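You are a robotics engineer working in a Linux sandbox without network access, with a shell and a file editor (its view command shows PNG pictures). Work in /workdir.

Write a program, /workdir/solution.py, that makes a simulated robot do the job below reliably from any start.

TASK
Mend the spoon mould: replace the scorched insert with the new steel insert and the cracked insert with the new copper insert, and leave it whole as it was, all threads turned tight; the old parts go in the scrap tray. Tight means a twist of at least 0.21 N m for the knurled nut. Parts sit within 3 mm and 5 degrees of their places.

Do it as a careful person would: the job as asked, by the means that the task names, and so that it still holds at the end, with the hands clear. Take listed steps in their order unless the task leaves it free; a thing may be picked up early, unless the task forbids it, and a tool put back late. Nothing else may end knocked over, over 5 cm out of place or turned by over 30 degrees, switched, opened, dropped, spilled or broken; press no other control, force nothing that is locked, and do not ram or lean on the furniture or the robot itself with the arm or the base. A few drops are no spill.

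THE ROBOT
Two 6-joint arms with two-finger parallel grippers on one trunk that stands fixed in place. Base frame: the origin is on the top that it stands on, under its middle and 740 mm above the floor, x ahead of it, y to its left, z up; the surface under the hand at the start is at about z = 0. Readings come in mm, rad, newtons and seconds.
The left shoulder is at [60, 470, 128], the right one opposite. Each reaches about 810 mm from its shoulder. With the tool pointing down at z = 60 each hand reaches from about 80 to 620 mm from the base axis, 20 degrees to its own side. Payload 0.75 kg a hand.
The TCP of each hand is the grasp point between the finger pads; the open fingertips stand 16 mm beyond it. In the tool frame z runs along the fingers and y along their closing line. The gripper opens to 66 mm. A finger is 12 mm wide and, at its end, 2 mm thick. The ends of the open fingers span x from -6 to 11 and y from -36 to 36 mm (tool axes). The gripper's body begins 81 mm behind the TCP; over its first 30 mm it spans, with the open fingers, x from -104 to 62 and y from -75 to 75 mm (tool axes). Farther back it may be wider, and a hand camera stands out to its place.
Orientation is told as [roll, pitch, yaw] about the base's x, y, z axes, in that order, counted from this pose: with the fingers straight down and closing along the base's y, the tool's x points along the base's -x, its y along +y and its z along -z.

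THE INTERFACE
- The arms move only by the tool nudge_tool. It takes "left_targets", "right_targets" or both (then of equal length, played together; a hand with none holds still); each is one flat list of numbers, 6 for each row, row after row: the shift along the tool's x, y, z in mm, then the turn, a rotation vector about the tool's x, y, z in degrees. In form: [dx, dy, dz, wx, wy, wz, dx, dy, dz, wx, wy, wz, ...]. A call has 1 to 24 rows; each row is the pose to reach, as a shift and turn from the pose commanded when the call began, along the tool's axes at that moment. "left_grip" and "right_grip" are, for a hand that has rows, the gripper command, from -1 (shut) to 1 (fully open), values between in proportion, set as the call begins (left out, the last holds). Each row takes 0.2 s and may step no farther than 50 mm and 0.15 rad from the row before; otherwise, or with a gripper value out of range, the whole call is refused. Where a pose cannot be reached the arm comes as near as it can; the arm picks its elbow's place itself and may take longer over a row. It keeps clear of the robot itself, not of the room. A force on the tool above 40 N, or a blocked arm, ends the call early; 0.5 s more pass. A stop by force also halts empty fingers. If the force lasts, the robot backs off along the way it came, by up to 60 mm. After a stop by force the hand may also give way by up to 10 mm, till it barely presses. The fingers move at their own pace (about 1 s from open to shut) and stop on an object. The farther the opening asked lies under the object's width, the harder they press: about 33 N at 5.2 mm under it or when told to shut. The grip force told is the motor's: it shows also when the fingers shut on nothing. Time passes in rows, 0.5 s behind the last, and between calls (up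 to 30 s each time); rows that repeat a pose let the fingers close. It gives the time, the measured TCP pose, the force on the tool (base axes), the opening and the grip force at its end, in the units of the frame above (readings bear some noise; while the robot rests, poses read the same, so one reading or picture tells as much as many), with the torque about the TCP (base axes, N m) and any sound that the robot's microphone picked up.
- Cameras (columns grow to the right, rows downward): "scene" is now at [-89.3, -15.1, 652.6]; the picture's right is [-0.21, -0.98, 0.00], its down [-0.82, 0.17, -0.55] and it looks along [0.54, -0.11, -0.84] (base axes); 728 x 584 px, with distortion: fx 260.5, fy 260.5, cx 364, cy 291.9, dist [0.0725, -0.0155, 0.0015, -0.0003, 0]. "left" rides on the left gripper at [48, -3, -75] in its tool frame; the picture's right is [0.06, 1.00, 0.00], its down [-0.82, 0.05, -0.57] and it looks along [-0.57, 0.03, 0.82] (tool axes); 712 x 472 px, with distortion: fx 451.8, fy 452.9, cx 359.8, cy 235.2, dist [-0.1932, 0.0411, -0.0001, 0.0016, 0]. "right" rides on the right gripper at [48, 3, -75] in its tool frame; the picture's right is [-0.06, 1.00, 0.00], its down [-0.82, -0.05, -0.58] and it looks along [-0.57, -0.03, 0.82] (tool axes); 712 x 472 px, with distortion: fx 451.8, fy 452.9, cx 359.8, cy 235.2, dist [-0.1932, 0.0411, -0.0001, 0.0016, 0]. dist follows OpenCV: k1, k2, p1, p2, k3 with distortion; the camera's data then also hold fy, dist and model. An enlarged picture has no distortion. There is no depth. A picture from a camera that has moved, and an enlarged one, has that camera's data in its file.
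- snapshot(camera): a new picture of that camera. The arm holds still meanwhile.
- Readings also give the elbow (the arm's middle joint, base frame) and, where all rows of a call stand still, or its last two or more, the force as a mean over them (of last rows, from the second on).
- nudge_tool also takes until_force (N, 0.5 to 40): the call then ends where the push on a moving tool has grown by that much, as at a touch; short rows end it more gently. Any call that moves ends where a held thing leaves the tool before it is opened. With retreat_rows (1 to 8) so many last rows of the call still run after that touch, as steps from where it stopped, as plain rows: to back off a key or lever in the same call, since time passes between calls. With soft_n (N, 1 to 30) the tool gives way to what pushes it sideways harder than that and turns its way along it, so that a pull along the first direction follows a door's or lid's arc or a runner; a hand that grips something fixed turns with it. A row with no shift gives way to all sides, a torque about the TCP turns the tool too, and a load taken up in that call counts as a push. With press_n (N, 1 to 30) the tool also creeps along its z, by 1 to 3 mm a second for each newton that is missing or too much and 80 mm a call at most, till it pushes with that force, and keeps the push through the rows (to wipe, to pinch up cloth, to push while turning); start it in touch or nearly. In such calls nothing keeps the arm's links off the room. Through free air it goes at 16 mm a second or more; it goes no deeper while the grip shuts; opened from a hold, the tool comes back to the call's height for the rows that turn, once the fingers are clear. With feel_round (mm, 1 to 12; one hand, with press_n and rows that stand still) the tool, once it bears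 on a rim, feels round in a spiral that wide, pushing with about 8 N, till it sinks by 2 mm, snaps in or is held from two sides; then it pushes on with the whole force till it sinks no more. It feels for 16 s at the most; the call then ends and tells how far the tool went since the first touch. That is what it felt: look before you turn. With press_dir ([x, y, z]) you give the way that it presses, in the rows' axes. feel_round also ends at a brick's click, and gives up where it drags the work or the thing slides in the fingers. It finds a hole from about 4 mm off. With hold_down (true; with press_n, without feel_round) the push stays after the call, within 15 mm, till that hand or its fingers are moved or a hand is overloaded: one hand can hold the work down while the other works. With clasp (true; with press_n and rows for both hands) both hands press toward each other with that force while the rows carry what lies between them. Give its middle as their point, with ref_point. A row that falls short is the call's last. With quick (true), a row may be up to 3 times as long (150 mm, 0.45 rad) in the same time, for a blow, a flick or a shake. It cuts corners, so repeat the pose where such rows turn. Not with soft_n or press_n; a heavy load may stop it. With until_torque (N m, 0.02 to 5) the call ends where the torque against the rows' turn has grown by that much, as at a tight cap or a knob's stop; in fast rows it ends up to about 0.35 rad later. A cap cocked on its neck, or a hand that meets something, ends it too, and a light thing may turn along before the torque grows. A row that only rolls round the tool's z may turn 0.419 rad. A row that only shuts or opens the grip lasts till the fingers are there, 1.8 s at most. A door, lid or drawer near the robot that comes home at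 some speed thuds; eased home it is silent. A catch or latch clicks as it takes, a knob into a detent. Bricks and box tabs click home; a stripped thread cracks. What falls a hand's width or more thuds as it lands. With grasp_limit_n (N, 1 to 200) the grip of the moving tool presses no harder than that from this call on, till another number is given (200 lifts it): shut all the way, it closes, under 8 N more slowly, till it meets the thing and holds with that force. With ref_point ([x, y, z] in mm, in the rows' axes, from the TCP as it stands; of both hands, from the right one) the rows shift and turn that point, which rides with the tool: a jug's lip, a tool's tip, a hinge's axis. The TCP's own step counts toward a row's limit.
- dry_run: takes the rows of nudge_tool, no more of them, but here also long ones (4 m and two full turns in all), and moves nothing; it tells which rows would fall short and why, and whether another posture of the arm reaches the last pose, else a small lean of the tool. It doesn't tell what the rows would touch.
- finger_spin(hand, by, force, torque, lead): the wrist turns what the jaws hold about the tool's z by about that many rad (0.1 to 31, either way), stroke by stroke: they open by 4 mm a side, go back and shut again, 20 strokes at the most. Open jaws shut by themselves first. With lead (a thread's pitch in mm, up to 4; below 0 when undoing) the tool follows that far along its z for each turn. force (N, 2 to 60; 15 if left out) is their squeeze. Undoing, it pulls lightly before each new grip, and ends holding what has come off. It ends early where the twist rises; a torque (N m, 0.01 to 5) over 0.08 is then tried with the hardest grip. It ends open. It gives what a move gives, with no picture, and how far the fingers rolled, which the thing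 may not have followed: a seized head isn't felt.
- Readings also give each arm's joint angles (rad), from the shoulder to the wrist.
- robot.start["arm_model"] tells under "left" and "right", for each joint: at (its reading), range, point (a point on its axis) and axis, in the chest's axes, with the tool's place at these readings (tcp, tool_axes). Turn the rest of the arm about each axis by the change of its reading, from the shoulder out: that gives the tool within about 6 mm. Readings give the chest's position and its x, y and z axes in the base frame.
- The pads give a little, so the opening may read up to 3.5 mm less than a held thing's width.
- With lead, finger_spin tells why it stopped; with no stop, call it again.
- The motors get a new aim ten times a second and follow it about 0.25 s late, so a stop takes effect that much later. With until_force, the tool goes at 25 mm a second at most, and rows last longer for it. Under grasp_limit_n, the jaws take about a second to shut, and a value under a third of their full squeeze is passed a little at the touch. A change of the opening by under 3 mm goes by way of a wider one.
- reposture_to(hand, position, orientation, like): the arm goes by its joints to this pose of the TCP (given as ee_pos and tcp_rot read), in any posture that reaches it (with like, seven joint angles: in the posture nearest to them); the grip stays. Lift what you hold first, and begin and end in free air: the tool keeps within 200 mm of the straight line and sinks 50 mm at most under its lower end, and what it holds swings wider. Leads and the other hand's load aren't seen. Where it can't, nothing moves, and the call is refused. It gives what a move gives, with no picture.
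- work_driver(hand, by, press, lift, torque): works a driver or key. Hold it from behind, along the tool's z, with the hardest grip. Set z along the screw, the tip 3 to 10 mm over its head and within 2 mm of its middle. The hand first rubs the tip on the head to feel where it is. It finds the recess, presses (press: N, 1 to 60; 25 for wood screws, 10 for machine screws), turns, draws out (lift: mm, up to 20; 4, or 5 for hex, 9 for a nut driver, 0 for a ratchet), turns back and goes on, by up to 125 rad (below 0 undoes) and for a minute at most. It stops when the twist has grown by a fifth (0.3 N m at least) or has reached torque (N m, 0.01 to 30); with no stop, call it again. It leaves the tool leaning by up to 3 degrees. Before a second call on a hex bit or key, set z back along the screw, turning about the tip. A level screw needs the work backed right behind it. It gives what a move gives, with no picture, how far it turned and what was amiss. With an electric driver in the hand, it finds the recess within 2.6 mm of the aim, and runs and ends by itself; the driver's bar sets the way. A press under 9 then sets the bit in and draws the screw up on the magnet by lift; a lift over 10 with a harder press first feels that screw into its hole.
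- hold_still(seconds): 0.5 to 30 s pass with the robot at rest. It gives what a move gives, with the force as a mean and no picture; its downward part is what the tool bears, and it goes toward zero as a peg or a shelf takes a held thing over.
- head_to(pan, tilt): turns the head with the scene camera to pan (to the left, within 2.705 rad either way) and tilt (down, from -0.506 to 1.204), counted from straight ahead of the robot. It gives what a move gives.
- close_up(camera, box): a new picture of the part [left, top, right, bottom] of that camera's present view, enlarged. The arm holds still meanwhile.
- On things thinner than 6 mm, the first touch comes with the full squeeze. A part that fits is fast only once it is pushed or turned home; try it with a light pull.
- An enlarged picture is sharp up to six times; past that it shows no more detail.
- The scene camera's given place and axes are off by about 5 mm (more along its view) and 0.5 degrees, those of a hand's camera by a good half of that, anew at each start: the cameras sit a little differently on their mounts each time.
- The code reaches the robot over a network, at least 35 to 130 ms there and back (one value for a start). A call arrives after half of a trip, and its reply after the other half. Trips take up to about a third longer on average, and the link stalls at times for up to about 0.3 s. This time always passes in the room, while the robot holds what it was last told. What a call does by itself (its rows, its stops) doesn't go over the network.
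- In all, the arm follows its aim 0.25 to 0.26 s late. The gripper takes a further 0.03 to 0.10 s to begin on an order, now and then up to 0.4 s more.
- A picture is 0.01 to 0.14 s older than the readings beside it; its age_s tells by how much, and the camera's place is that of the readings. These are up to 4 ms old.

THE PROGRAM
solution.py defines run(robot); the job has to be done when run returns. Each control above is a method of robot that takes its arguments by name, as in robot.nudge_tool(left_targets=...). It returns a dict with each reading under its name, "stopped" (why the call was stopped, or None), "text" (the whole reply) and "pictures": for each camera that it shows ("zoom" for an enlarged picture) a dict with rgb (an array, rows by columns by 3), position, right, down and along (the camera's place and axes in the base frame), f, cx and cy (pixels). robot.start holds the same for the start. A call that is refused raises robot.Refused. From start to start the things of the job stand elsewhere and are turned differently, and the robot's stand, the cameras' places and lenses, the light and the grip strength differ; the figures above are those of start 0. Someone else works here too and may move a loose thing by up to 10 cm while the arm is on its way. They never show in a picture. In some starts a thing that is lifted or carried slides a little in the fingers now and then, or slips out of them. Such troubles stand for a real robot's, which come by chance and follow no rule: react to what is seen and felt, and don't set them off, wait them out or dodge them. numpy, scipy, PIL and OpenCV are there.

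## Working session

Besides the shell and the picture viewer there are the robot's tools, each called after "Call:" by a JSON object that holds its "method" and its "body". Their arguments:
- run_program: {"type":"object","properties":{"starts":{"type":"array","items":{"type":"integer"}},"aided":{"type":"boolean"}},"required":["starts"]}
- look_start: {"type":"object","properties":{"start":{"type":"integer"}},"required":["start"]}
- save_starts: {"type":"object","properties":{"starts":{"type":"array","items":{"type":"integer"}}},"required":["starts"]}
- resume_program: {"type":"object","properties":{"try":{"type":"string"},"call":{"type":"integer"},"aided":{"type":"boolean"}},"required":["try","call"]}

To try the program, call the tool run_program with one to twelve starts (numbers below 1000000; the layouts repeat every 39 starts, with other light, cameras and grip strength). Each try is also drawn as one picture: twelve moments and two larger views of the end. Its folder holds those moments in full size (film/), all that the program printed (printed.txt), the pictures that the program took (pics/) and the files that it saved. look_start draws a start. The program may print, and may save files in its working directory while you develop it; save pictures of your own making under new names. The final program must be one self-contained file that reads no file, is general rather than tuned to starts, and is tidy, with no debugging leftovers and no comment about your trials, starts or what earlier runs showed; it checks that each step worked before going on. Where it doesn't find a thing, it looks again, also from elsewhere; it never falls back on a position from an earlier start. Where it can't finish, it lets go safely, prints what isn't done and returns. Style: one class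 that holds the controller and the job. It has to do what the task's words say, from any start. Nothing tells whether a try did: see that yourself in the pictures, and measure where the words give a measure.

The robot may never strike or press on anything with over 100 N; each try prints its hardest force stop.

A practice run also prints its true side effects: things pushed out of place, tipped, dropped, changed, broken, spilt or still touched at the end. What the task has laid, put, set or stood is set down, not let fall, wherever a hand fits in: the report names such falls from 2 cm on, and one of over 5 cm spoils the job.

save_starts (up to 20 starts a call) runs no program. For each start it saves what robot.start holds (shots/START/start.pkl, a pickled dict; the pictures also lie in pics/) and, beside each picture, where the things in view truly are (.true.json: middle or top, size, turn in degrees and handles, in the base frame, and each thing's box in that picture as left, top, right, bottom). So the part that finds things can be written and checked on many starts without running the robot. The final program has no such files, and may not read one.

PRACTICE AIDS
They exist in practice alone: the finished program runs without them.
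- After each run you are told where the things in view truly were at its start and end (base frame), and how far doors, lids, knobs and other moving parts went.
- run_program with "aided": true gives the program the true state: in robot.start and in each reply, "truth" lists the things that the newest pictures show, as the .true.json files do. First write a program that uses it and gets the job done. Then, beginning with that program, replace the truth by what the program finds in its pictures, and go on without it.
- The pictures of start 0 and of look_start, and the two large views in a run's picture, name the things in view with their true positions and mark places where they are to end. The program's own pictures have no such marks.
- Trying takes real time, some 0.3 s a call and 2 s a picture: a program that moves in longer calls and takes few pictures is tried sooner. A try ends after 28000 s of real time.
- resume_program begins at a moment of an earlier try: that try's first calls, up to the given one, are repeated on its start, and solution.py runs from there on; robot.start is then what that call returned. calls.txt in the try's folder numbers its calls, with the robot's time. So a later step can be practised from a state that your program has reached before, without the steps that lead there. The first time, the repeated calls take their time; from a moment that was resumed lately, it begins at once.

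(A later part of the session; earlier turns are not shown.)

```bash
cd /workdir; cat src/e_job.py
```

```text
    # ------------------------------------------------------------ seeing where things are

    def pieces(self, but=None):
        """The shapes of the mould as far as it is put together."""
        return [(BOLSTER, self.mould), *((part.shape, part.place) for part in self.parts
                                         if part.seated and part is not but)]

    def loose(self, but=None):
        held = [arm.held for arm in self.arms]
        return [part for part in self.parts if not part.seated and part.place is not None
                and not any(part is other for other in (but, *held))]

    def things(self, but):
        """The shapes of the mould and of each thing that is known to lie about."""
        return [self.pieces(but), *([(part.shape, part.place)] for part in (self.tray, *self.loose(but))
                                    if part is not but and part.place is not None and not part.lost)]

    def screens(self, part):
        return sum(self.things(part), [])

    def held_pieces(self, arm):
        return [(arm.held.shape, self.held_at(arm))] if arm.held else []

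    def place_mould(self, place):
        for part in self.parts:
            if part.seated:
                in_mould = part.seat if self.mould is None else inverse(self.mould) @ part.place
                part.place = place @ in_mould
        self.mould = place

    def place_part(self, part, place):
        part.place, part.lost = place, False
        if part.seat is not None:
            x, y, z = (inverse(self.mould @ part.seat) @ place)[:3, 3]
            part.seated = np.hypot(x, y) < 5 and z < part.entry and tilt_of(place) < 15

    def scan_mould(self):
        return self.scan(moved(self.mould, (0, 0, 50)), 175)

    def match_mould(self, view, pivot, spread, screens=(), tries=2000):
        """Moves the view's camera to where the mould is seen from. Returns how well it fits."""
        motion, score = fit(view, self.pieces(), pivot, spread, screens, tries)
        if score > 0.45:
            view.pose = inverse(motion) @ view.pose
        return score

    def sight(self, arm):
        """Corrects the hand's pose from how its camera sees the mould. Returns the view."""
        view, hand = self.glance(arm), self.hand(arm)
        if arm.held:
            require(self.check_grip(arm, view), f"the {arm.held.name} is not seen in the hand")
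            if arm.held.long:
                return self.sight_from_head(arm)
        spread, tries = ((2, 2, 2, 1, 1, 1), 2000) if arm.sighted else ((6, 6, 6, 3, 3, 3), 20000)
        score = self.match_mould(view, pose(hand[:3, 3]), spread, self.held_pieces(arm), tries)
        arm.sighted = score > 0.55
        require(arm.sighted, "the mould is not where it was")
        self.correct(arm, view.pose @ inverse(arm.mount))
        return view

    def sight_from_head(self, arm):
        """The same for a hand whose camera sees little but the long part that it holds."""
        view, hand = self.scan_mould(), self.hand(arm)
        held, gripper = self.held_pieces(arm), [(GRIPPER, hand)]
        score = self.match_mould(view, self.mould, (0.7, 0.7, 0.2, 0.05, 0.05, 0.15), held + gripper)
        require(score > 0.45, "the mould is not where it was")
        motion, score = fit(view, held, held[0][1], (2, 2, 1, 0.1, 0.2, 0.7), gripper)
        require(score > 0.45, f"the {arm.held.name} is not seen over the mould")
        self.correct(arm, motion @ hand)
        return view

    def holds(self, arm):
        return arm.width - 5 < self.opening(arm) < arm.width + 4

    def check_grip(self, arm, view):
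        """Finds how the held part lies in the fingers. Returns whether it is seen there."""
        part, hand = arm.held, self.hand(arm)
        require(self.holds(arm), f"the {part.name} has slipped out")
        place, score = refine(view, part.shape, self.held_at(arm), hand,
                              [(1, 0.7, 1, 0.7, 1.5, 0.7), (4, 1, 4, 1, 8, 1)])
        if score > 0.4:
            arm.in_hand = inverse(hand) @ place
        return score > 0.4

    def observe(self, arm, part, near):
        """Measures a part's pose with the hand's camera, against the mould if it sits in it."""
        if part.seated:
            view, spreads = self.sight(arm), [(1, 1, 0.5, 0.5, 0.5, 0.5), (2, 2, 6, 4, 4, 2)]
            if part.shape is NUT:
                spreads[0] = (0.4, 0.4, 4, 0.3, 0.3, 0)
        elif near:
            view, spreads = self.glance(arm), [(1.5, 1.5, 1.5, 2, 2, 1)]
        else:
            view, spreads = self.glance(arm), [(7, 7, 4, 3, 3, 3), (10, 10, 12, 8, 8, 4)]
        place, score = refine(view, part.shape, part.place, part.place @ middle_of(part), spreads,
                              self.screens(part) + self.held_pieces(arm), 2000 if near else 8000)
        if score < 0.44:
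            part.lost, part.seated, part.misses = True, False, 0
            raise RuntimeError(f"the {part.name} is not where it was")
        part.place = place

    # ------------------------------------------------------------ searching

    def survey(self):
        """Finds the mould, the board, the tray and the new inserts, and sights both hands."""
        for arm in self.arms:
            self.rest(arm)
            if not arm.calibrated:
                self.calibrate(arm)
        self.readings = self.robot.head_to(pan=-0.1, tilt=1.0)
        self.head = make_view(self.robot.snapshot(camera="scene")["pictures"]["scene"])
        self.find_mould()
        view = self.scan(*TABLE_VIEWS[0])
        boards = [refine(view, BOARD, guess, guess, [(3, 3, 1, 0.3, 0.3, 1)], self.pieces())
                  for guess in sweep(view, BOARD, BOARD_TOP, 0, "green", 3)]
        require(boards, "the board is not found")
        self.board = level(max(boards, key=score_of)[0], 0)
        for part in (self.tray, self.steel, self.copper):
            self.locate(part)
        for part in self.parts:
            part.arm = self.right
        for nut in self.nuts:
            nut.arm = min(self.arms, key=lambda arm: distance_from(arm, nut.place))
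            roll = wrist_roll(nut.arm, self.mould @ nut.seat @ nut.grip)[1]
            nut.seat = nut.seat @ turn("z", np.degrees(np.clip(roll, -2.6, 2.6) - roll))
            nut.place = self.mould @ nut.seat
        for arm, nut in zip(self.arms, self.nuts):
            self.travel(arm, self.mould @ shift(*nut.seat[:3, 3] * [1.3, 0, 2.3])
                        @ turn("z", yaw_of(nut.seat)) @ FROM_ABOVE)
            self.sight(arm)

    def views(self, near=None):
        """Pictures to search, each with whether it is the head's; the hands look last."""
        self.rest(*self.arms)
        for centre, reach in ([] if near is None else [((*near[:2, 3], 20), 200)]) + TABLE_VIEWS:
            yield self.scan(centre, reach), True
        for arm, side in ((self.right, -1), (self.left, 1)):
            for x, y, yaw in ((380, 200, 0), (200, 260, 90), (380, 60, 0), (260, 40, 90)):
                if not arm.held:
                    self.travel(arm, shift(x, side * y, 200) @ turn("z", side * yaw) @ FROM_ABOVE)
                    yield self.glance(arm), False

    def find_mould(self):
        """Finds the mould, and tilts and lifts the head's camera so that it stands on the board."""
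        shape, top, floor, colour = ((PLATE, 16, 51, "blue") if self.plate.seated
                                     else (BOLSTER, 21, BOARD_TOP, "grey"))
        known = self.mould
        for view, from_head in self.views(known):
            guesses = [level(guess @ turn("z", 180 * (guess[1, 0] > 0)), BOARD_TOP)
                       for guess in sweep(view, shape, top, floor, colour, 3)]
            found = [(None, 0)]
            for guess in guesses if known is None else [known, *guesses]:
                self.place_mould(guess)
                motion, score = fit(self.scan_mould() if from_head else view, self.pieces(), guess,
                                    (3, 3, 4, 0.5, 0.5, 1.5), tries=4000)
                found.append((motion @ guess, score))
                if score > 0.68:
                    break
            seen, score = max(found, key=score_of)
            if score > 0.48:
                self.place_mould(level(seen, BOARD_TOP))
                if from_head:
                    self.head_fix = self.mould @ inverse(seen) @ self.head_fix
                for arm in self.arms:
                    arm.sighted = False
                return
            if known is not None:
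                self.place_mould(known)
        raise RuntimeError("the mould is not found")

    def recognise(self, view, part, guess):
        """The pose near a guess that best explains the picture, its score, and how much it explains."""
        spread, twins = (3, 3, 2, 2, 2, 3), [IDENTITY]
        if part.shape is INSERT:
            spread, twins = (3, 3, 2, 5, 5, 3), [IDENTITY, turn("z", 180)]
        if part.lost and part.shape is not TRAY:
            spread = (4, 4, 5, 10, 5, 3) if part.long else (3, 3, 4, 9, 9, 9)
            twins += [shift(z=16) @ FROM_ABOVE] * (part.shape is PLATE)
        found, eye = [], view.pose[:3, 3]
        for twin in twins:
            place, _ = refine(view, part.shape, guess @ twin, guess @ middle_of(part), [spread],
                              self.screens(part), 3000)
            points, steps = visible_edges([(part.shape, place)], eye, self.screens(part))
            in_sight = len(points) / len(visible_edges([(part.shape, place)], eye)[0])
            coloured = colour_share(view, part.colour, part.shape, place)
            plausible = min(1, in_sight + 0.4) * min(1, 0.2 + 2 * coloured)
            score = np.mean(evidence(view, points, steps)) * plausible
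            found.append((place, score, (score - 0.45) * len(points)))
        return max(found, key=merit_of)

    def guesses(self, view, part):
        """Rough poses of a part: flat on the table or, if it was lost, anyhow and on anything."""
        barred = robot_obstacles(self.arms) + leaflet_obstacles(self.board)[1:]
        found = sweep(view, part.shape, part.size[2], 4, part.colour, 10)
        if part.lost and part.shape is not TRAY:
            if part.seat is not None:
                found += [self.mould @ part.seat @ shift(z=z) for z in (0, part.entry)]
            stances, eye = stances_of(part), view.pose[:3, 3]
            for z, count in [(35, 14)] + [(85, 6)] * part.long:
                found += sweep(view, part.shape, part.size[2], z, part.colour, 3)
                for guess in sweep_tumbled(view, part.shape, z, stances, part.colour, barred, count):
                    found.extend(resting_poses(part.shape, guess, eye, self.solids(part)))
        return [guess for guess in found if distance_to(guess, robot_obstacles(self.arms)) > 0]

    def search(self, part):
        """Looks for a part among the edges that nothing else explains. Returns whether it is found."""
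        for view, from_head in self.views(part.place):
            strange, found = without(view, self.things(part)), []
            for guess in self.guesses(strange, part):
                place, score, _ = result = self.recognise(view, part, guess)
                edges = visible_edges([(part.shape, place)], view.pose[:3, 3], self.screens(part))
                if part.long and score > 0.72 or score > 0.35 and evidence(strange, *edges)[1] > 0.25:
                    found.append(result)
            found = sorted(found, key=merit_of)[-3:]
            if from_head:
                found = [self.recognise(self.scan(place[:3, 3], 160 + 40 * part.long), part, place)
                         for place, _, _ in found]
            place, score, _ = max(found, key=merit_of, default=(None, 0, 0))
            if score > 0.58:
                turned_round = part.place is not None and place[:, 0] @ part.place[:, 0] < 0
                if turned_round and part.shape is not INSERT:
                    place = place @ turn("z", 180)
                self.place_part(part, place)
                if not part.seated:
                    part.place = grounded(part.shape, place, view.pose[:3, 3], self.solids(part))
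                return True
        return False

    def locate(self, part):
        require(self.search(part), f"the {part.name} is not found")

    def review(self):
        """Makes sure that the loose things still lie where they did, and looks for those that don't."""
        for part in sorted([self.tray, *self.loose()], key=lambda part: not part.lost):
            self.rest(*self.arms)
            if not part.lost:
                view = self.scan(part.place[:3, 3], 160 + 40 * part.long)
                part.lost = part.misses > 0 or score_of(self.recognise(view, part, part.place)) < 0.52
            if part.lost:
                self.search(part)

    def identify_inserts(self):
        """Tells the scorched insert from the cracked one, and which way round each lies."""
        self.rest(*self.arms)
        view = self.scan_mould()
        require(self.match_mould(view, self.mould, (2, 2, 1, 0.2, 0.2, 0.3)) > 0.5,
                "the mould is not where it was")
        pockets = []
        for part in (self.scorched, self.cracked):
            spins = {spin: fit(view, [(INSERT, part.place @ turn("z", spin))], part.place,
                               (1, 1, 0.3, 0.3, 0.3, 0.5), self.pieces(part))[1] for spin in (0, 180)}
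            pockets.append((colour_share(view, "brown", INSERT, part.place),
                            part.seat @ turn("z", max(spins, key=spins.get))))
        pockets.sort(key=lambda pocket: -pocket[0])
        require(pockets[0][0] > pockets[1][0] + 0.2, "neither insert looks scorched")
        changes = [(self.scorched, self.steel), (self.cracked, self.copper)]
        for (old, new), (_, seat) in zip(changes, pockets):
            old.seat, old.place, new.seat = seat, self.mould @ seat, seat
            old.grip = new.grip = turn("z", yaw_of(seat)) @ new.grip

    # ------------------------------------------------------------ making room

    def fixtures(self):
        return [*robot_obstacles(self.arms), *leaflet_obstacles(self.board),
                obstacle(self.mould, (125, 45), 30), obstacle(self.mould, (120, 28), 86),
                obstacle(self.tray.place, (65, 85), 36)]

    def solids(self, but):
        """The table and all that stands on it, in closer outline."""
        return [*robot_obstacles(self.arms), obstacle(IDENTITY, (900, 900), 0),
                obstacle(self.board, (310, 95), BOARD_TOP),
                *(block for piece in self.screens(but) for block in solids_of(*piece))]

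    def obstacles(self, but=None, reserved=True):
        blocks = self.fixtures()
        for part in self.loose(but):
            blocks += blocks_of(part, part.place)
        for part in self.parts:
            if reserved and part.spot is not None and part is not but:
                blocks += blocks_of(part, part.spot)
        return blocks

    def best_spot(self, part, holds, blocks, near, attraction=1):
< truncated lines 285-469 >
...if it must."""
        for _ in range(3):
            hands_free = not any(arm.held for arm in self.arms)
            if hands_free and distance_from(part.arm, part.place) > part.reach:
                self.reserve_relay(part)
                self.clear(self.relay, part)
            arm = self.pick(part)
            seen = self.check_grip(arm, self.glance(arm))
            askew = difference(arm.in_hand @ part.grip, IDENTITY)
            if seen and arm is part.arm and np.linalg.norm(askew[3:]) < 0.2:
                return arm
            self.park(arm, in_passing=True)
        raise RuntimeError(f"the {part.name} can't be taken the right way round")

    def release(self, arm):
        part = arm.held
        self.relax(arm)
        self.place_part(part, self.held_at(arm))
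        self.send(arm, [arm.aim], opening=opening_for(arm.width))
        arm.held, arm.sag = None, arm.empty_sag
        arm.angles = self.joint_angles(arm)
        self.glide(arm, self.hand(arm) @ shift(z=-40), pace=8)

    def set_down(self, arm, spot):
        """Puts the held part down on a spot and makes sure that it lies there."""
        part = arm.held
        self.travel(arm, shift(z=25) @ spot @ inverse(arm.in_hand))
        self.check_grip(arm, self.glance(arm))
        self.glide(arm, shift(z=10) @ spot @ inverse(arm.in_hand))
        self.feel(arm, plan(arm, [shift(z=-14) @ spot @ inverse(arm.in_hand)], 3), push=8)
        require(self.held_at(arm)[2, 3] < spot[2, 3] + 8, f"the {part.name} met something on its spot")
        self.release(arm)
        if tilt_of(spot) > 10:
            part.lost = True
            self.locate(part)
        else:
            self.observe(arm, part, near=False)

    def parking_terms(self, arm, in_passing):
        """Stances, further holds, obstacles and least room for parking the held part, best first.

        A part that is to be taken again at once may lie on reserved ground.
        """
        part = arm.held
        own, present = [(part.arm, part.grip)], self.obstacles(part, reserved=False)
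        if not arm.makeshift:
            planned = self.obstacles(part) + self.relay
            levels = [(present, 3)] if in_passing else [(planned, 14), (planned, 3), (present, 3)]
            return [(IDENTITY, holds, blocks, least) for blocks, least in levels for holds in (own, [])]
        grips = [inverse(arm.in_hand)]
        stances = [righting(part, grips, arm.width, lean)[0][0] for lean in (85, 46, 22)]
        return [(stance, holds, present, least)
                for stance in stances for holds, least in ((own, 14), ([], 3))]

    def parking_pose(self, arm, in_passing):
        part = arm.held
        near = shift(x=-100) @ self.held_at(arm) if part.spot is None else part.spot
        for stance, holds, blocks, least in self.parking_terms(arm, in_passing):
            holds = [(arm, stance @ inverse(arm.in_hand)), *holds]
            spot, room = self.best_spot(part, holds, blocks, near)
            if room > least:
                return spot @ stance
        raise RuntimeError(f"there is no room for the {part.name}")

    def park(self, arm, in_passing=False):
        """Puts the held part on a free spot, as upright as it can and within reach of its own arm."""
        part = arm.held
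        if arm.makeshift:
            self.check_grip(arm, self.glance(arm))
        self.set_down(arm, self.parking_pose(arm, in_passing))
        part.spot = None

    def height_over_seat(self, part, place):
        """The highest that the middle of either end of a part is over its seat."""
        ends = np.outer([-1, 1], [part.size[0] / 2, 0, 0])
        return moved(inverse(self.mould @ part.seat) @ place, ends)[:, 2].max()

    def lower(self, arm, path):
        """Lowers the held part by feel. Returns how high it then is over its seat."""
        self.feel(arm, path)
        require(self.check_grip(arm, self.glance(arm)), f"the {arm.held.name} is not seen in the hand")
        return self.height_over_seat(arm.held, self.held_at(arm))

    def enter(self, arm, part, aside):
        """Lines the held part up over its seat and slips it in. Returns whether it went in.

        A long part is taken a little farther, to make sure that neither end hangs on a stud.
        """
        mouth = self.mould @ part.seat @ shift(*aside, part.entry)
        lever = max(10, part.size[0] / 2)
        self.glide(arm, poised(arm, mouth @ inverse(arm.in_hand), 10))
        self.settle(arm, poised(arm, mouth @ inverse(arm.in_hand), 7), 1.0, lever)
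        self.sight(arm)
        self.settle(arm, poised(arm, mouth @ inverse(arm.in_hand), 6), 0.55, lever)
        step = shoulder_step(arm, arm.angles, -3)
        height = self.lower(arm, [arm.angles + count * step for count in range(2, 6)])
        if height > part.entry - 3 or not part.long:
            return height < part.entry - 3
        deeper = level(self.held_at(arm), self.held_at(arm)[2, 3] - 6)
        return self.lower(arm, plan(arm, [deeper @ inverse(arm.in_hand)], 3.5)) < height - 3

    def seat(self, part):
        """Puts a part into its seat in the mould; a nut comes to rest where the thread begins."""
        if part.long:
            self.find_mould()
        arm = self.fetch(part)
        seat = self.mould @ part.seat
        home = THREAD_LENGTH if part.shape is NUT else 0
        aback = shift(x=-12 * (part.shape is NUT))
        self.travel(arm, seat @ shift(z=part.entry + 22) @ inverse(arm.in_hand) @ aback)
        self.sight(arm)
        for count in range(12):
            aside = 0.5 * max(count - 2, 0) ** 0.5 * np.array([np.cos(2.4 * count), np.sin(2.4 * count)])
            if self.enter(arm, part, aside):
                height = self.lower(arm, plan(arm, [seat @ shift(z=home - 9) @ inverse(arm.in_hand)], 4))
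                if height < min(home + 7, (home + part.entry) / 2):
                    break
            self.relax(arm)
            self.raise_held(arm, self.entry_height(part) + 10)
        else:
            raise RuntimeError(f"the {part.name} does not go into its seat")
        self.release(arm)
        part.seated, part.place = True, seat @ shift(z=home)
        require(self.check_seat(arm, part, home) < 2.7, f"the {part.name} does not sit right")

    def check_seat(self, arm, part, height=0):
        """Backs the hand away from a part. Returns how far it is from being so high over its seat."""
        self.travel(arm, part.place @ part.grip @ LOOKOUT)
        self.observe(arm, part, near=False)
        miss = difference(self.mould @ part.seat @ shift(z=height), part.place)
        return np.abs(miss * [1, 1, 1, 54, 54, 54]).max()

    # ------------------------------------------------------------ the nuts

    def roll(self, arm, end, rise=0, **options):
        """Turns the wrist alone until it is at the end, counted clockwise from its middle."""
        sense = -np.sign(arm.axes[5, 2])
        start, before = arm.angles[5] * sense, arm.aim
        count = int(abs(end - start) / 0.41) + 1
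        aims = [before @ shift(z=-rise * share) @ turn("z", np.degrees((end - start) * share))
                for share in np.arange(1, count + 1) / count]
        stopped = self.send(arm, aims + aims[-1:], **options)
        arm.angles = self.joint_angles(arm)
        if stopped:
            arm.aim = before @ turn("z", np.degrees(arm.angles[5] * sense - start))
        return stopped

    def regrip(self, arm, nut, end, squeeze=4):
        """Lets go of the nut, winds the wrist back to the end and takes hold again."""
        self.send(arm, [arm.aim], opening=nut.width + 11)
        require(not self.roll(arm, end), "the wrist was stopped")
        place = nut.place @ turn("z", yaw_of(self.hand(arm)) - yaw_of(nut.place))
        self.settle(arm, place @ nut.grip, 1.0, 5)
        self.grasp(arm, nut, nut.width, nut.width - squeeze)

    def stroke(self, arm, nut, sense, **options):
        """Turns a nut by nearly a turn, clockwise for sense 1. Returns why it stopped, if it did."""
        seat = self.mould @ nut.seat
        self.regrip(arm, nut, -sense * ROLL_LIMIT)
        stopped = self.roll(arm, sense * ROLL_LIMIT, -sense * STROKE, **options)
        height = self.height_over_seat(nut, nut.place) - sense * STROKE
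        nut.place = seat @ shift(z=np.clip(height, 0, THREAD_LENGTH))
        return stopped

    def screw(self, arm, nut, strokes):
        """Turns a nut down by at most so many strokes. Returns whether it met resistance."""
        return any(self.stroke(arm, nut, 1, until_torque=0.12) for _ in range(strokes))

    def unscrew(self, arm, nut):
        """Turns a nut off its thread, and ends holding it."""
        left = THREAD_LENGTH + 1 - self.height_over_seat(nut, nut.place)
        for _ in range(max(1, int(np.ceil(left / STROKE)))):
            require(not self.stroke(arm, nut, -1), f"the {nut.name} does not turn")
        nut.place = nut.place @ turn("z", yaw_of(self.hand(arm)) - yaw_of(nut.place))

    def leave_nut(self, arm, nut):
        """Lets go of a nut on its thread. Returns how far it is seen to be from the plate."""
        self.relax(arm)
        self.send(arm, [arm.aim], opening=nut.opening)
        arm.angles = self.joint_angles(arm)
        self.glide(arm, self.hand(arm) @ shift(z=-30), pace=8)
        return self.check_seat(arm, nut)

    def run_down(self, nut):
        """Turns a nut down its thread until it is close over the plate."""
        arm = nut.arm
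        if not nut.seated:
            self.seat(nut)
        self.approach(arm, nut, nut.grip, nut.opening)
        height = min(self.height_over_seat(nut, nut.place), THREAD_LENGTH)
        bound = self.screw(arm, nut, int(height / STROKE))
        gone_down = self.leave_nut(arm, nut) < 4.5
        if bound and not gone_down:
            self.seat(nut)
        require(gone_down, f"the {nut.name} has not gone down its thread")

    def tighten(self, nut, twist=TIGHT):
        """Turns a nut until it bears, then on in small steps until the wrist reads that twist."""
        arm = nut.arm
        self.approach(arm, nut, nut.grip, nut.opening)
        self.screw(arm, nut, 3)
        self.regrip(arm, nut, -2, squeeze=nut.width)
        peak = 0
        for _ in range(70):
            require(not self.send(arm, [arm.aim @ turn("z", 3)]), "the wrist was stopped")
            torque = self.readings[arm.side + "_ft_torque"][2]
            peak = max(peak, torque)
            if peak >= twist or peak > max(0.7 * twist, torque + 0.2):
                break
        require(self.leave_nut(arm, nut) < 3.2, f"the {nut.name} does not bear on the plate")
        require(peak > 0.7 * twist, f"the {nut.name} is not tight")

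    # ------------------------------------------------------------ the job

    def take_off(self, part):
        if part.seated and part.long:
            self.review()
        self.park(self.pick(part))

    def scrap(self, part):
        """Lays an old insert into its half of the tray."""
        arm = self.pick(part)
        if arm is not part.arm:
            arm = self.fetch(part)
        half, grip = shift(0, 32 if part is self.scorched else -32, TRAY_FLOOR), inverse(arm.in_hand)
        spot = min((half, half @ turn("z", 180)),
                   key=lambda spot: abs(wrist_roll(arm, self.tray.place @ spot @ grip)[1]))
        self.travel(arm, shift(z=100) @ self.tray.place @ spot @ grip)
        self.observe(arm, self.tray, near=False)
        self.set_down(arm, level(self.tray.place, BOARD_TOP) @ spot)

    def inspect(self):
        """Takes the hands clear and looks the finished work over."""
        self.find_mould()
        self.review()
        for part in (self.scorched, self.cracked):
            if part.lost or gap(moved(part.place, footprint(part)), outline_of(self.tray)).max() > 0:
                self.scrap(part)
        self.rest(*self.arms)

    def steps(self):
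        left, right = self.nuts
        return [("finding the things", self.survey), ("making room", self.make_room),
                *((f"taking off the {part.name}", self.take_off, part)
                  for part in (left, right, self.plate, self.frame)),
                ("telling the inserts apart", self.identify_inserts),
                ("scrapping the scorched insert", self.scrap, self.scorched),
                ("fitting the steel insert", self.seat, self.steel),
                ("scrapping the cracked insert", self.scrap, self.cracked),
                *((f"fitting the {part.name}", self.seat, part)
                  for part in (self.copper, self.frame, self.plate, left, right)),
                *((f"running the {nut.name} down", self.run_down, nut) for nut in (left, right)),
                ("turning the right nut snug", self.tighten, right, SNUG),
                *((f"tightening the {nut.name}", self.tighten, nut) for nut in (left, right)),
                ("the last check", self.inspect)]

    def get_clear(self, arm):
        """Takes a hand up from where a step broke off; it keeps what it still holds."""
        self.relax(arm)
        part = arm.held
        if part and self.holds(arm):
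            self.raise_held(arm, max(self.held_at(arm)[2, 3] + 5, CLEAR_HEIGHT - 10))
            part.seated = False
            return
        if part:
            part.place, part.seated, part.lost = self.held_at(arm), False, True
            arm.held, arm.sag = None, arm.empty_sag
        self.send(arm, [arm.aim], opening=np.clip(self.opening(arm) + 12, 43, 66))
        rise = max(CLEAR_HEIGHT + 25 - self.hand(arm)[2, 3], 5)
        self.glide(arm, shift(z=rise) @ self.hand(arm), pace=8, free=False)

    def recover(self):
        """Gets the hands clear and finds everything anew."""
        for arm in self.arms:
            if not arm.resting:
                self.get_clear(arm)
        if self.tray.place is not None:
            self.find_mould()
            self.review()

    def give_up(self):
        """Puts down what the hands hold and takes them away."""
        for arm in self.arms:
            if not arm.resting:
                self.get_clear(arm)
            if arm.held:
                self.park(arm)
        self.rest(*self.arms)

    def attempt(self, name, step, *arguments):
        """Does a step, over again if something goes wrong. Returns whether it was done."""
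        for count in range(ATTEMPTS):
            try:
                if count:
                    self.recover()
                step(*arguments)
                return True
            except (RuntimeError, ValueError, self.robot.Refused) as trouble:
                print(f"While {name}: {trouble}.")
        return False

    def mend(self):
        steps = self.steps()
        while steps and self.attempt(*steps[0]):
            del steps[0]
        if steps:
            self.attempt("letting go", self.give_up)
        print("Not done: " + ", ".join(step[0] for step in steps) if steps else "The mould is mended.")


def run(robot):
    MouldMender(robot).mend()
```

```bash
cd /workdir; sed -n 283,472p src/e_job.py
```

```text
    def best_spot(self, part, holds, blocks, near, attraction=1):
        spots, room = free_spots(part, holds, blocks, self.board)
        for best in np.argsort(attraction * effort(spots, near) - room):
            if all(can_reach(arm, spots[best] @ grip) for arm, grip in holds):
                return spots[best], room[best]
        return None, 0

    def reserve_relay(self, part):
        """Reserves a spot that both arms reach, for handing a part over; a free one if there is any."""
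        holds = [(arm, part.grip) for arm in self.arms]
        bars = [block for bar in self.loose(part) if bar.long for block in blocks_of(bar, bar.place)]
        for blocks in (self.obstacles(part), self.fixtures() + bars, self.fixtures()):
            spot, room = self.best_spot(part, holds, blocks, shift(150, 150), attraction=5)
            if room > 10:
                break
        self.relay = [] if spot is None else blocks_of(part, spot)

    def clear(self, reserved, but=None):
        """Moves the parts that lie on reserved ground."""
        for part in self.loose(but):
            if clearance(part.place[None], footprint(part), reserved)[0] < 10:
                self.park(self.pick(part))

    def make_room(self):
        """Reserves spots for handing inserts over, for the plate and for the frame."""
        self.plate.spot = self.frame.spot = None
        self.reserve_relay(self.steel)
        for blocks in (self.obstacles() + self.relay, self.fixtures() + self.relay):
            spots = free_spots(self.plate, [(self.right, self.plate.grip)], blocks, self.board)
            self.plate.spot, self.frame.spot, room = best_pair(self.plate, *spots, self.mould)
            if room > 14:
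                break
        require(room > 0, "there is no room for the plate and the frame")
        for arm in self.arms:
            if arm.held:
                self.park(arm)
        self.clear(blocks_of(self.plate, self.plate.spot) + blocks_of(self.frame, self.frame.spot))

    # ------------------------------------------------------------ handling parts

    def proper_grasp(self, part):
        """The arm and the grip to take an upright part with from above, its own arm if there is room."""
        if part.seated:
            return part.arm, part.grip
        spins = np.arange(0, 360, 30 if part.shape is NUT else 180)
        hands = np.array([part.place @ turn("z", spin) @ part.grip for spin in spins])
        margin = 3 * part.misses
        free = way_in(hands, part.width, self.solids(part)) > 0.5 + margin
        options = []
        for arm in self.arms:
            room = hand_room(arm, hands, part, self.obstacles(part, False)).clip(max=AMPLE_ROOM) - margin
            direct = (arm is part.arm) & ((spins == 0) | (part.shape is NUT)) & (room > 0)
            worth = room + 100 * direct - 0.5 * np.abs(wrist_roll(arm, hands)[1])
            options += [(worth[index], arm, spins[index]) for index in np.flatnonzero(free | (room > 0))
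                        if can_reach(arm, hands[index])]
        if not options or tilt_of(part.place) > 15:
            return None
        _, arm, spin = max(options, key=lambda option: option[0])
        if part.shape is NUT:
            part.place, spin = part.place @ turn("z", spin), 0
        return arm, turn("z", spin) @ part.grip

    def makeshift_grasp(self, part):
        """The arm, grip and width that best serve to get a tumbled or cramped part out and upright."""
        options = []
        for width, grips in pinches(part):
            grips = grips[(part.place @ grips)[:, 2, 2] < -0.5]
            grips = grips[hand_air(grips, width, solids_of(part.shape, IDENTITY)) > 0.5]
            room = way_in(part.place @ grips, width, self.solids(part) + leaflet_obstacles(self.board))
            grips, room = grips[room > 1 + part.misses], room[room > 1 + part.misses]
            costs = (righting(part, grips, width)[1] + 0.3 * np.abs((grips @ shift(z=12))[:, 0, 3])
                     + 20 * np.arccos(-(part.place @ grips)[:, 2, 2].clip(-1, 1))
                     + 4 * np.maximum(5 - room, 0) + self.chance.normal(0, 2, len(grips)))
            options += [(cost, grip, width) for cost, grip in zip(costs, grips)]
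        for _, grip, width in sorted(options, key=lambda option: option[0]):
            for arm in sorted(self.arms, key=lambda arm: distance_from(arm, part.place)):
                if can_reach(arm, part.place @ grip) and can_reach(arm, part.place @ grip @ LOOKOUT):
                    return arm, grip, width
        return None

    def approach(self, arm, part, grip, opening):
        """Brings the open fingers round a part, looking at it from far and from near."""
        if part.seated and part.shape is NUT:
            part.place = level(self.mould @ part.seat, part.place[2, 3])
        self.travel(arm, part.place @ grip @ LOOKOUT, opening)
        self.observe(arm, part, near=False)
        self.glide(arm, part.place @ grip @ shift(z=-27))
        self.observe(arm, part, near=True)
        self.settle(arm, part.place @ grip @ shift(z=-22), 1.5)
        self.glide(arm, part.place @ grip, pace=6)
        self.settle(arm, part.place @ grip, 0.8)

    def grasp(self, arm, part, width, opening=0):
        arm.width = width
        self.send(arm, [arm.aim], opening)
        if arm.makeshift and not part.seated:
            arm.width = max(width, self.opening(arm))
        require(self.holds(arm), f"the fingers did not close on the {part.name}")
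        arm.angles = self.joint_angles(arm)

    def entry_height(self, part):
        return (self.mould @ part.seat)[2, 3] + part.entry

    def raise_held(self, arm, height):
        """Lifts the held part that high, or lets go of it if it is stuck."""
        part = arm.held
        if not self.lift(arm, height):
            require(self.holds(arm), f"the {part.name} has slipped out")
            self.release(arm)
            raise RuntimeError(f"the {part.name} is stuck")

    def take(self, part, arm, grip, width=None):
        """Grasps a part and lifts it clear of where it lies; with a width, in a makeshift grip.

        After a miss, the part is sought anew and only grips with more room to spare are tried.
        """
        arm.makeshift, width = width is not None, width or part.width
        part.misses += 1
        self.approach(arm, part, grip, opening_for(width))
        if part.seated and part.shape is NUT:
            self.unscrew(arm, part)
        else:
            self.grasp(arm, part, width)
        part.misses = 0
        arm.held, arm.in_hand, arm.empty_sag = part, inverse(self.hand(arm)) @ part.place, arm.sag
        arm.in_hand[1, 3] = inverse(grip)[1, 3]
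        underside = moved(part.place, footprint(part))[:, 2].max()
        self.raise_held(arm, 18 + (self.entry_height(part) if part.seated else underside))
        part.seated = False
        require(self.holds(arm), f"the {part.name} has slipped out")
        return arm

    def drag(self, part):
        """Puts the shut fingertips on a part too cramped to grasp, and pulls it into the open."""
        solids, pulls = self.solids(part), np.array([shift(*pull) for pull in circle(35, sides=16)])
        gaps = clearance(pulls @ part.place, footprint(part) + [0, 0, 14], solids)
        pull = pulls[np.argmax(gaps), :3, 3]
        over = shift(z=14) @ pose((part.place @ middle_of(part))[:3, 3] + [0, 0, part.size[2]])
        hands = np.array([over @ turn("z", yaw) @ FROM_ABOVE for yaw in range(0, 360, 30)])
        rooms = [hand_room(arm, hands, part, solids) - 0.02 * distance_from(arm, hands)
                 for arm in self.arms]
        side, index = peak_of(np.array(rooms))
        arm, grip = self.arms[side], inverse(part.place) @ hands[index]
        self.travel(arm, hands[index] @ LOOKOUT, 66)
        self.observe(arm, part, near=False)
        self.drive(arm, plan(arm, [part.place @ grip @ shift(z=-15)], 6), True, opening=0)
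        self.settle(arm, part.place @ grip @ shift(z=-15), 1.5)
        self.feel(arm, plan(arm, [part.place @ grip @ shift(z=30)], 3), push=8)
        part.lost, part.misses = True, 0
        self.send(arm, [shift(*pull * share) @ arm.aim for share in np.linspace(0, 1, 12)], press_n=8)
        self.start_afresh(arm)
        self.glide(arm, shift(z=50) @ self.hand(arm), free=False)

    def move_neighbour(self, part):
        """Takes away a loose part that cramps this one. Returns whether there was one to take."""
        points = moved(part.place, part.shape.points)
        for other in self.loose(part):
            if not other.lost and gap(points, outline_of(other)).min() < 15:
                grasp = self.proper_grasp(other) or self.makeshift_grasp(other)
                if grasp:
                    part.lost = True
                    self.park(self.take(other, *grasp))
                    return True
        return False

    def pick(self, part):
        """Picks a part up, after setting it upright if need be, and returns the arm that holds it."""
        for count in range(7):
            for arm in self.arms:
                if arm.held is part and not arm.makeshift:
                    return arm
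                if arm.held:
                    self.park(arm)
            require(count < 6, f"the {part.name} can't be set upright")
            if part.lost:
                self.locate(part)
            if not part.seated:
                part.place = at_rest(part, self.solids(part))
            grasp = self.proper_grasp(part) or self.makeshift_grasp(part)
            if grasp:
                self.take(part, *grasp)
            elif count % 3 != 1 or not self.move_neighbour(part):
                self.drag(part)

    def fetch(self, part):
        """Gets a part into its own arm the right way round, by way of the table if it must."""
        for _ in range(3):
            hands_free = not any(arm.held for arm in self.arms)
            if hands_free and distance_from(part.arm, part.place) > part.reach:
```

```bash
cd /workdir; sed -n 1,330p src/a_vision.py
```

```text
"""Mends the spoon mould: opens it, changes both inserts and closes it again.

Lengths are in mm and poses are 4 x 4 matrices in the base frame. Things are found by fitting
wire models of them to the edges in the camera pictures. The mould is the reference: each look
at it corrects where the cameras and hands are taken to be.
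"""
from types import SimpleNamespace

import cv2
import numpy as np
from scipy.spatial.transform import Rotation

IDENTITY = np.eye(4)
DIRECTIONS = 12


# ---------------------------------------------------------------- poses

def pose(position=(0, 0, 0), rotation=IDENTITY[:3, :3]):
    result = np.eye(4)
    result[:3, :3], result[:3, 3] = rotation, position
    return result


def shift(x=0, y=0, z=0):
    return pose((x, y, z))


def turn(axis, degrees):
    return pose(rotation=Rotation.from_euler(axis, degrees, degrees=True).as_matrix())


def inverse(place):
    return pose(-place[:3, :3].T @ place[:3, 3], place[:3, :3].T)


def moved(place, points):
    return np.asarray(points, float) @ place[:3, :3].T + place[:3, 3]


def twists(vectors):
    """Poses from rows of shift and rotation vector."""
    result = np.tile(IDENTITY, (len(vectors), 1, 1))
    result[:, :3, :3] = Rotation.from_rotvec(vectors[:, 3:]).as_matrix()
    result[:, :3, 3] = vectors[:, :3]
    return result


def rotation_vector(place):
    return Rotation.from_matrix(place[:3, :3]).as_rotvec()


def difference(goal, place):
    """Shift and rotation vector from a pose to a goal, in the axes that both are given in."""
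    return np.r_[goal[:3, 3] - place[:3, 3], rotation_vector(goal @ inverse(place))]


def yaw_of(place):
    return np.degrees(np.arctan2(place[1, 0], place[0, 0]))


def tilt_of(place):
    return np.degrees(np.arccos(np.clip(place[2, 2], -1, 1)))


def level(place, z):
    """The same place and heading, lying flat at height z."""
    return shift(place[0, 3], place[1, 3], z) @ turn("z", yaw_of(place))


# ---------------------------------------------------------------- wire models

def polyline(corners, z, closed=True):
    points = [(x, y, z) for x, y in corners]
    return list(zip(points, points[1:] + points[:1] if closed else points[1:]))


def rectangle(length, width, x=0):
    return [(x + i * length / 2, j * width / 2) for i, j in ((-1, -1), (1, -1), (1, 1), (-1, 1))]


def circle(radius, x=0, sides=24):
    angles = np.arange(sides) * 2 * np.pi / sides
    return list(zip(x + radius * np.cos(angles), radius * np.sin(angles)))


def prism(corners, low, high):
    uprights = [((x, y, low), (x, y, high)) for x, y in corners]
    return polyline(corners, low) + polyline(corners, high) + uprights


def model(lines, boxes=(), posts=()):
    """Points and directions along the edges of a thing, and the solids that it is made of.

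    Boxes are (length, width, low, high, x, y). Posts are upright cylinders, given as
    (radius, low, high, x), whose outline counts as an edge.
    """
    points, steps = [], []
    for start, end in np.array(lines, float):
        count = max(1, round(np.linalg.norm(end - start) / 1.2))
        points.append(start + np.outer((np.arange(count) + 0.5) / count, end - start))
        steps.append(np.tile((end - start) / count, (count, 1)))
    return SimpleNamespace(points=np.vstack(points), steps=np.vstack(steps), boxes=boxes, posts=posts)


def bolster_model():
    lines = prism(rectangle(250, 90), 0, 21) + prism(rectangle(180, 63), 21, 29)
    for side in (-1, 1):
        lines += polyline(rectangle(73.6, 44, 43 * side), 29)
        lines += polyline(circle(4, 102 * side, 12), 21) + polyline(circle(3, 102 * side, 12), 79.5)
    return model(lines, boxes=[(250, 90, 0, 21, 0, 0), (180, 63, 21, 29, 0, 0)],
                 posts=[(4, 21, 78.5, -102), (4, 21, 78.5, 102)])


def insert_model():
    """The spoon's bowl lies toward +x."""
    angles = np.radians(np.linspace(-147.4, 147.4, 30))
    cavity = [*zip(5.3 + 20.5 * np.cos(angles), 13 * np.sin(angles)), (-26, 4.5), (-26, -4.5)]
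    lines = prism(rectangle(72, 42), 0, 7) + prism(rectangle(64, 34), 7, 23) + polyline(cavity, 23)
    return model(lines, boxes=[(72, 42, 0, 7, 0, 0), (64, 34, 7, 23, 0, 0)])


def bar_lines():
    """What the frame and the plate have in common: a bar with a hole for each stud."""
    holes = [polyline(circle(4.75, x, 16), z) for x in (-102, 102) for z in (0, 16)]
    return sum(holes, prism(rectangle(240, 56), 0, 16))


def frame_model():
    lines, boxes = bar_lines(), [(20.3, 56, 0, 16, 0, 0)]
    for side in (-1, 1):
        lines += prism(rectangle(65.7, 36.1, 43 * side), 0, 16)
        boxes += [(44.15, 56, 0, 16, 97.925 * side, 0), (240, 9.95, 0, 16, 0, 23.025 * side)]
    return model(lines, boxes)


def plate_model():
    lines = bar_lines()
    for radius, z in ((21, 16), (21, 19.7), (11, 19.7), (11, 25), (6, 25)):
        lines += polyline(circle(radius, sides=36), z)
    return model(lines, [(240, 56, 0, 16, 0, 0)], posts=[(21, 16, 19.7, 0), (11, 19.7, 25, 0)])


def nut_model():
    lines = []
    for radius, z in ((4.3, 0), (9, 0), (9, 5), (14.7, 5), (14.7, 17), (4.3, 17)):
        lines += polyline(circle(radius, sides=36 if radius > 5 else 16), z)
    return model(lines, posts=[(9, 0, 5, 0), (14.7, 5, 17, 0)])


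def tray_model():
    lines, boxes = [], []
    for side in (-1, 1):
        for inset, z in ((0, 30), (3, 30), (0, 0)):
            x, y = side * (65 - inset), side * (85 - inset)
            lines += [((x, -73, z), (x, 73, z)), ((-53, y, z), (53, y, z))]
        boxes += [(3, 170, 0, 30, 63.5 * side, 0), (130, 3, 0, 30, 0, 83.5 * side)]
    return model(lines, boxes + [(130, 170, 0, 4, 0, 0)])


def fingers_model():
    """Edges of the wide open fingers that the hand camera sees, in the tool frame."""
    lines = []
    for side in (-1, 1):
        lines += [((7.7, 33.15 * side, 16.15), (-0.7, 33.0 * side, 16.25)),
                  ((-1.8, 33.1 * side, 15.0), (-19.1, 37.0 * side, -45)),
                  ((8.6, 35.9 * side, 15.3), (17.2, 51.5 * side, -25))]
    return model(lines)


BOLSTER, INSERT, FRAME, PLATE = bolster_model(), insert_model(), frame_model(), plate_model()
NUT, TRAY, FINGERS = nut_model(), tray_model(), fingers_model()
BOARD = model(polyline(rectangle(620, 190), 6))
GRIPPER = SimpleNamespace(boxes=[(56, 110, -40, 16, 0, 0), (76, 120, -250, -40, 0, 0)], posts=[])


def hides(shape, points, eye):
    """Which points the solids of a shape hide from the eye, all in the shape's frame."""
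    skin = 0.15
    rays = eye - points
    rays[np.abs(rays) < 1e-9] = 1e-9
    hidden = np.zeros(len(points), bool)
    for length, width, low, high, x, y in shape.boxes:
        near = ([x - length / 2 + skin, y - width / 2 + skin, low + skin] - points) / rays
        far = ([x + length / 2 - skin, y + width / 2 - skin, high - skin] - points) / rays
        hidden |= (np.maximum(np.minimum(near, far).max(1), 1e-4)
                   < np.minimum(np.maximum(near, far).min(1), 1))
    for radius, low, high, x in shape.posts:
        offset = points[:, :2] - [x, 0]
        a, b = (rays[:, :2] ** 2).sum(1), (offset * rays[:, :2]).sum(1)
        root = np.sqrt(np.maximum(b * b - a * ((offset ** 2).sum(1) - (radius - skin) ** 2), 0))
        near, far = (low + skin - points[:, 2]) / rays[:, 2], (high - skin - points[:, 2]) / rays[:, 2]
        enter = np.maximum((-b - root) / a, np.minimum(near, far))
        leave = np.minimum((root - b) / a, np.maximum(near, far))
        hidden |= np.maximum(enter, 1e-4) < np.minimum(leave, 1)
    return hidden


def visible_edges(pieces, eye, screens=()):
    """Edge points and directions of placed shapes that neither they nor the screens hide."""
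    points, steps = [], []
    for shape, place in pieces:
        points.append(moved(place, shape.points))
        steps.append(shape.steps @ place[:3, :3].T)
        for radius, low, high, x in shape.posts:
            toward = moved(inverse(place), eye)[:2] - [x, 0]
            spread = np.arccos(min(1, radius / np.linalg.norm(toward)))
            for angle in np.arctan2(toward[1], toward[0]) + np.array([-spread, spread]):
                side = [(x + radius * np.cos(angle), radius * np.sin(angle), z)
                        for z in np.arange(low + 0.5, high)]
                points.append(moved(place, side))
                steps.append(np.tile(place[:3, 2], (len(side), 1)))
    points, steps = np.vstack(points), np.vstack(steps)
    for shape, place in [*pieces, *screens]:
        seen = ~hides(shape, moved(inverse(place), points), moved(inverse(place), eye))
        points, steps = points[seen], steps[seen]
    return points, steps


# ---------------------------------------------------------------- pictures

def make_view(picture):
    axes = np.array([picture["right"], picture["down"], picture["along"]]).T
    height, width = picture["rgb"].shape[:2]
    return SimpleNamespace(
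        rgb=picture["rgb"], width=width, height=height, masked=np.zeros((height, width), bool),
        focal=np.array([picture["f"], picture.get("fy", picture["f"])]),
        centre=np.array([picture["cx"], picture["cy"]]),
        lens=np.array(picture.get("dist", np.zeros(5)), float),
        pose=pose(picture["position"], Rotation.from_matrix(axes).as_matrix()))


def project(view, points):
    """Pixels of points given in the camera's frame."""
    depth = np.maximum(points[..., 2], 1.0)
    x, y = points[..., 0] / depth, points[..., 1] / depth
    k1, k2, p1, p2, k3 = view.lens
    r2 = np.minimum(x * x + y * y, 2.5)
    gain = 1 + r2 * (k1 + r2 * (k2 + r2 * k3))
    return np.stack([x * gain + 2 * p1 * x * y + p2 * (r2 + 2 * x * x),
                     y * gain + p1 * (r2 + 2 * y * y) + 2 * p2 * x * y], -1) * view.focal + view.centre


def pixels_of(view, points):
    return project(view, moved(inverse(view.pose), points))


def on_plane(view, pixels, z):
    """Where pixels of a picture lie on the level plane at height z."""
    rays = cv2.undistortPoints(((pixels - view.centre) / view.focal)[None], np.eye(3), view.lens)
    rays = np.c_[rays.reshape(-1, 2), np.ones(len(pixels))] @ view.pose[:3, :3].T
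    return view.pose[:2, 3] + rays[:, :2] * (z - view.pose[2, 3]) / np.minimum(rays[:, 2:], -1e-3)


def mask_fingers(view, mount, opening):
    outline = np.array([(-23.8, 6.4, -45), (-12.6, 3.3, -14.4), (-1.4, 0.1, 16.2), (8.5, 0.1, 16.2),
                        (8.5, 2.2, 16.2), (12.6, 11, -4.4), (16.8, 19.9, -25)])
    mask = np.zeros(view.masked.shape, np.uint8)
    for side in (-1, 1):
        pixels = project(view, moved(inverse(mount), (outline + [0, opening / 2, 0]) * [1, side, 1]))
        border = view.width / 2 + side * (view.width / 2 + 50)
        corners = np.vstack([pixels, (border, pixels[-1, 1] - 15), (border, view.height + 50)])
        cv2.fillPoly(mask, [np.round(corners).astype(np.int32)], 1)
    view.masked = cv2.dilate(mask, np.ones((7, 7), np.uint8)) > 0


def find_edges(view, known=False):
    """Adds the picture's edge points and, by direction, a map of the one nearest to each pixel.

    Edges at the pixels that are marked as known are left out.
    """
    image = cv2.GaussianBlur(255 * (view.rgb.astype(np.float32) / 255) ** 0.7, (0, 0), 1.0)
    gx, gy = cv2.Scharr(image, cv2.CV_32F, 1, 0) / 32, cv2.Scharr(image, cv2.CV_32F, 0, 1) / 32
    xx, xy, yy = (gx * gx).sum(2), (gx * gy).sum(2), (gy * gy).sum(2)
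    slope = np.sqrt(((xx + yy) / 2 + np.hypot((xx - yy) / 2, xy)) / 3)
    xx, xy, yy = (cv2.GaussianBlur(part, (0, 0), 1.0) for part in (xx, xy, yy))
    angle = 0.5 * np.arctan2(2 * xy, xx - yy)
    nx, ny = np.cos(angle), np.sin(angle)
    rows, columns = np.indices(slope.shape, np.float32)
    behind, ahead = (cv2.remap(slope, columns + side * nx, rows + side * ny, cv2.INTER_LINEAR,
                               borderMode=cv2.BORDER_REPLICATE) for side in (-1, 1))
    floor = max(1.1, 3 * np.median(slope))
    ridge = (slope > floor) & (slope >= ahead) & (slope > behind) & ~(view.masked | known)
    _, labels, stats, _ = cv2.connectedComponentsWithStats(ridge.astype(np.uint8))
    ridge &= stats[labels, cv2.CC_STAT_AREA] >= 6
    rows, columns = np.nonzero(ridge)
    peak = 0.5 * (behind - ahead)[ridge] / ((behind + ahead - 2 * slope)[ridge] - 1e-6)
    view.normals = np.c_[nx[ridge], ny[ridge]]
    view.edges = np.c_[columns, rows] + peak[:, None] * view.normals
    view.strength = np.sqrt(np.minimum(slope[ridge] / (4 * floor), 1))
    view.nearest = np.zeros((DIRECTIONS, *slope.shape), np.int32)
    for index in range(DIRECTIONS):
        off = (angle[ridge] - index * np.pi / DIRECTIONS + np.pi / 2) % np.pi - np.pi / 2
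        chosen = np.flatnonzero(np.abs(off) < np.radians(18))
        if len(chosen):
            seeds = np.ones(slope.shape, np.uint8)
            seeds[rows[chosen], columns[chosen]] = 0
            _, labels = cv2.distanceTransformWithLabels(seeds, cv2.DIST_L2, 5,
                                                        labelType=cv2.DIST_LABEL_PIXEL)
            view.nearest[index] = chosen[np.clip(labels - 1, 0, len(chosen) - 1)]
    return view


def colour_mask(view, colour):
    hue, saturation, value = cv2.split(cv2.cvtColor(cv2.blur(view.rgb, (3, 3)), cv2.COLOR_RGB2HSV))
    if colour == "black":
        return value < 0.7 * np.median(value)
    if colour == "grey":
        return saturation < 85
    low, high, least = {"blue": (96, 124, 65), "green": (55, 92, 55), "red": (-10, 8, 120),
                        "copper": (4, 19, 50), "brown": (5, 26, 65)}[colour]
    return ((hue.astype(int) - low) % 180 <= high - low) & (saturation > least) & (value > 25)


def pixel_index(view, points):
    """Rows and columns of the pixels at which points are seen."""
    pixels = np.clip(pixels_of(view, points), 0, [view.width - 1, view.height - 1])
    return tuple(pixels.round().astype(int).T[::-1])


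def colour_share(view, colour, shape, place):
    """How much of the middle of a placed shape has the colour."""
    low, high = shape.points.min(0), shape.points.max(0)
    grid = low + (high - low) * np.mgrid[0.12:0.88:19j, 0.12:0.88:9j, 0.1:0.95:4j].reshape(3, -1).T
    grid = grid[hides(shape, grid, moved(inverse(place), view.pose[:3, 3]))]
    return colour_mask(view, colour)[pixel_index(view, moved(place, grid))].mean()


# ---------------------------------------------------------------- fitting models to pictures
```

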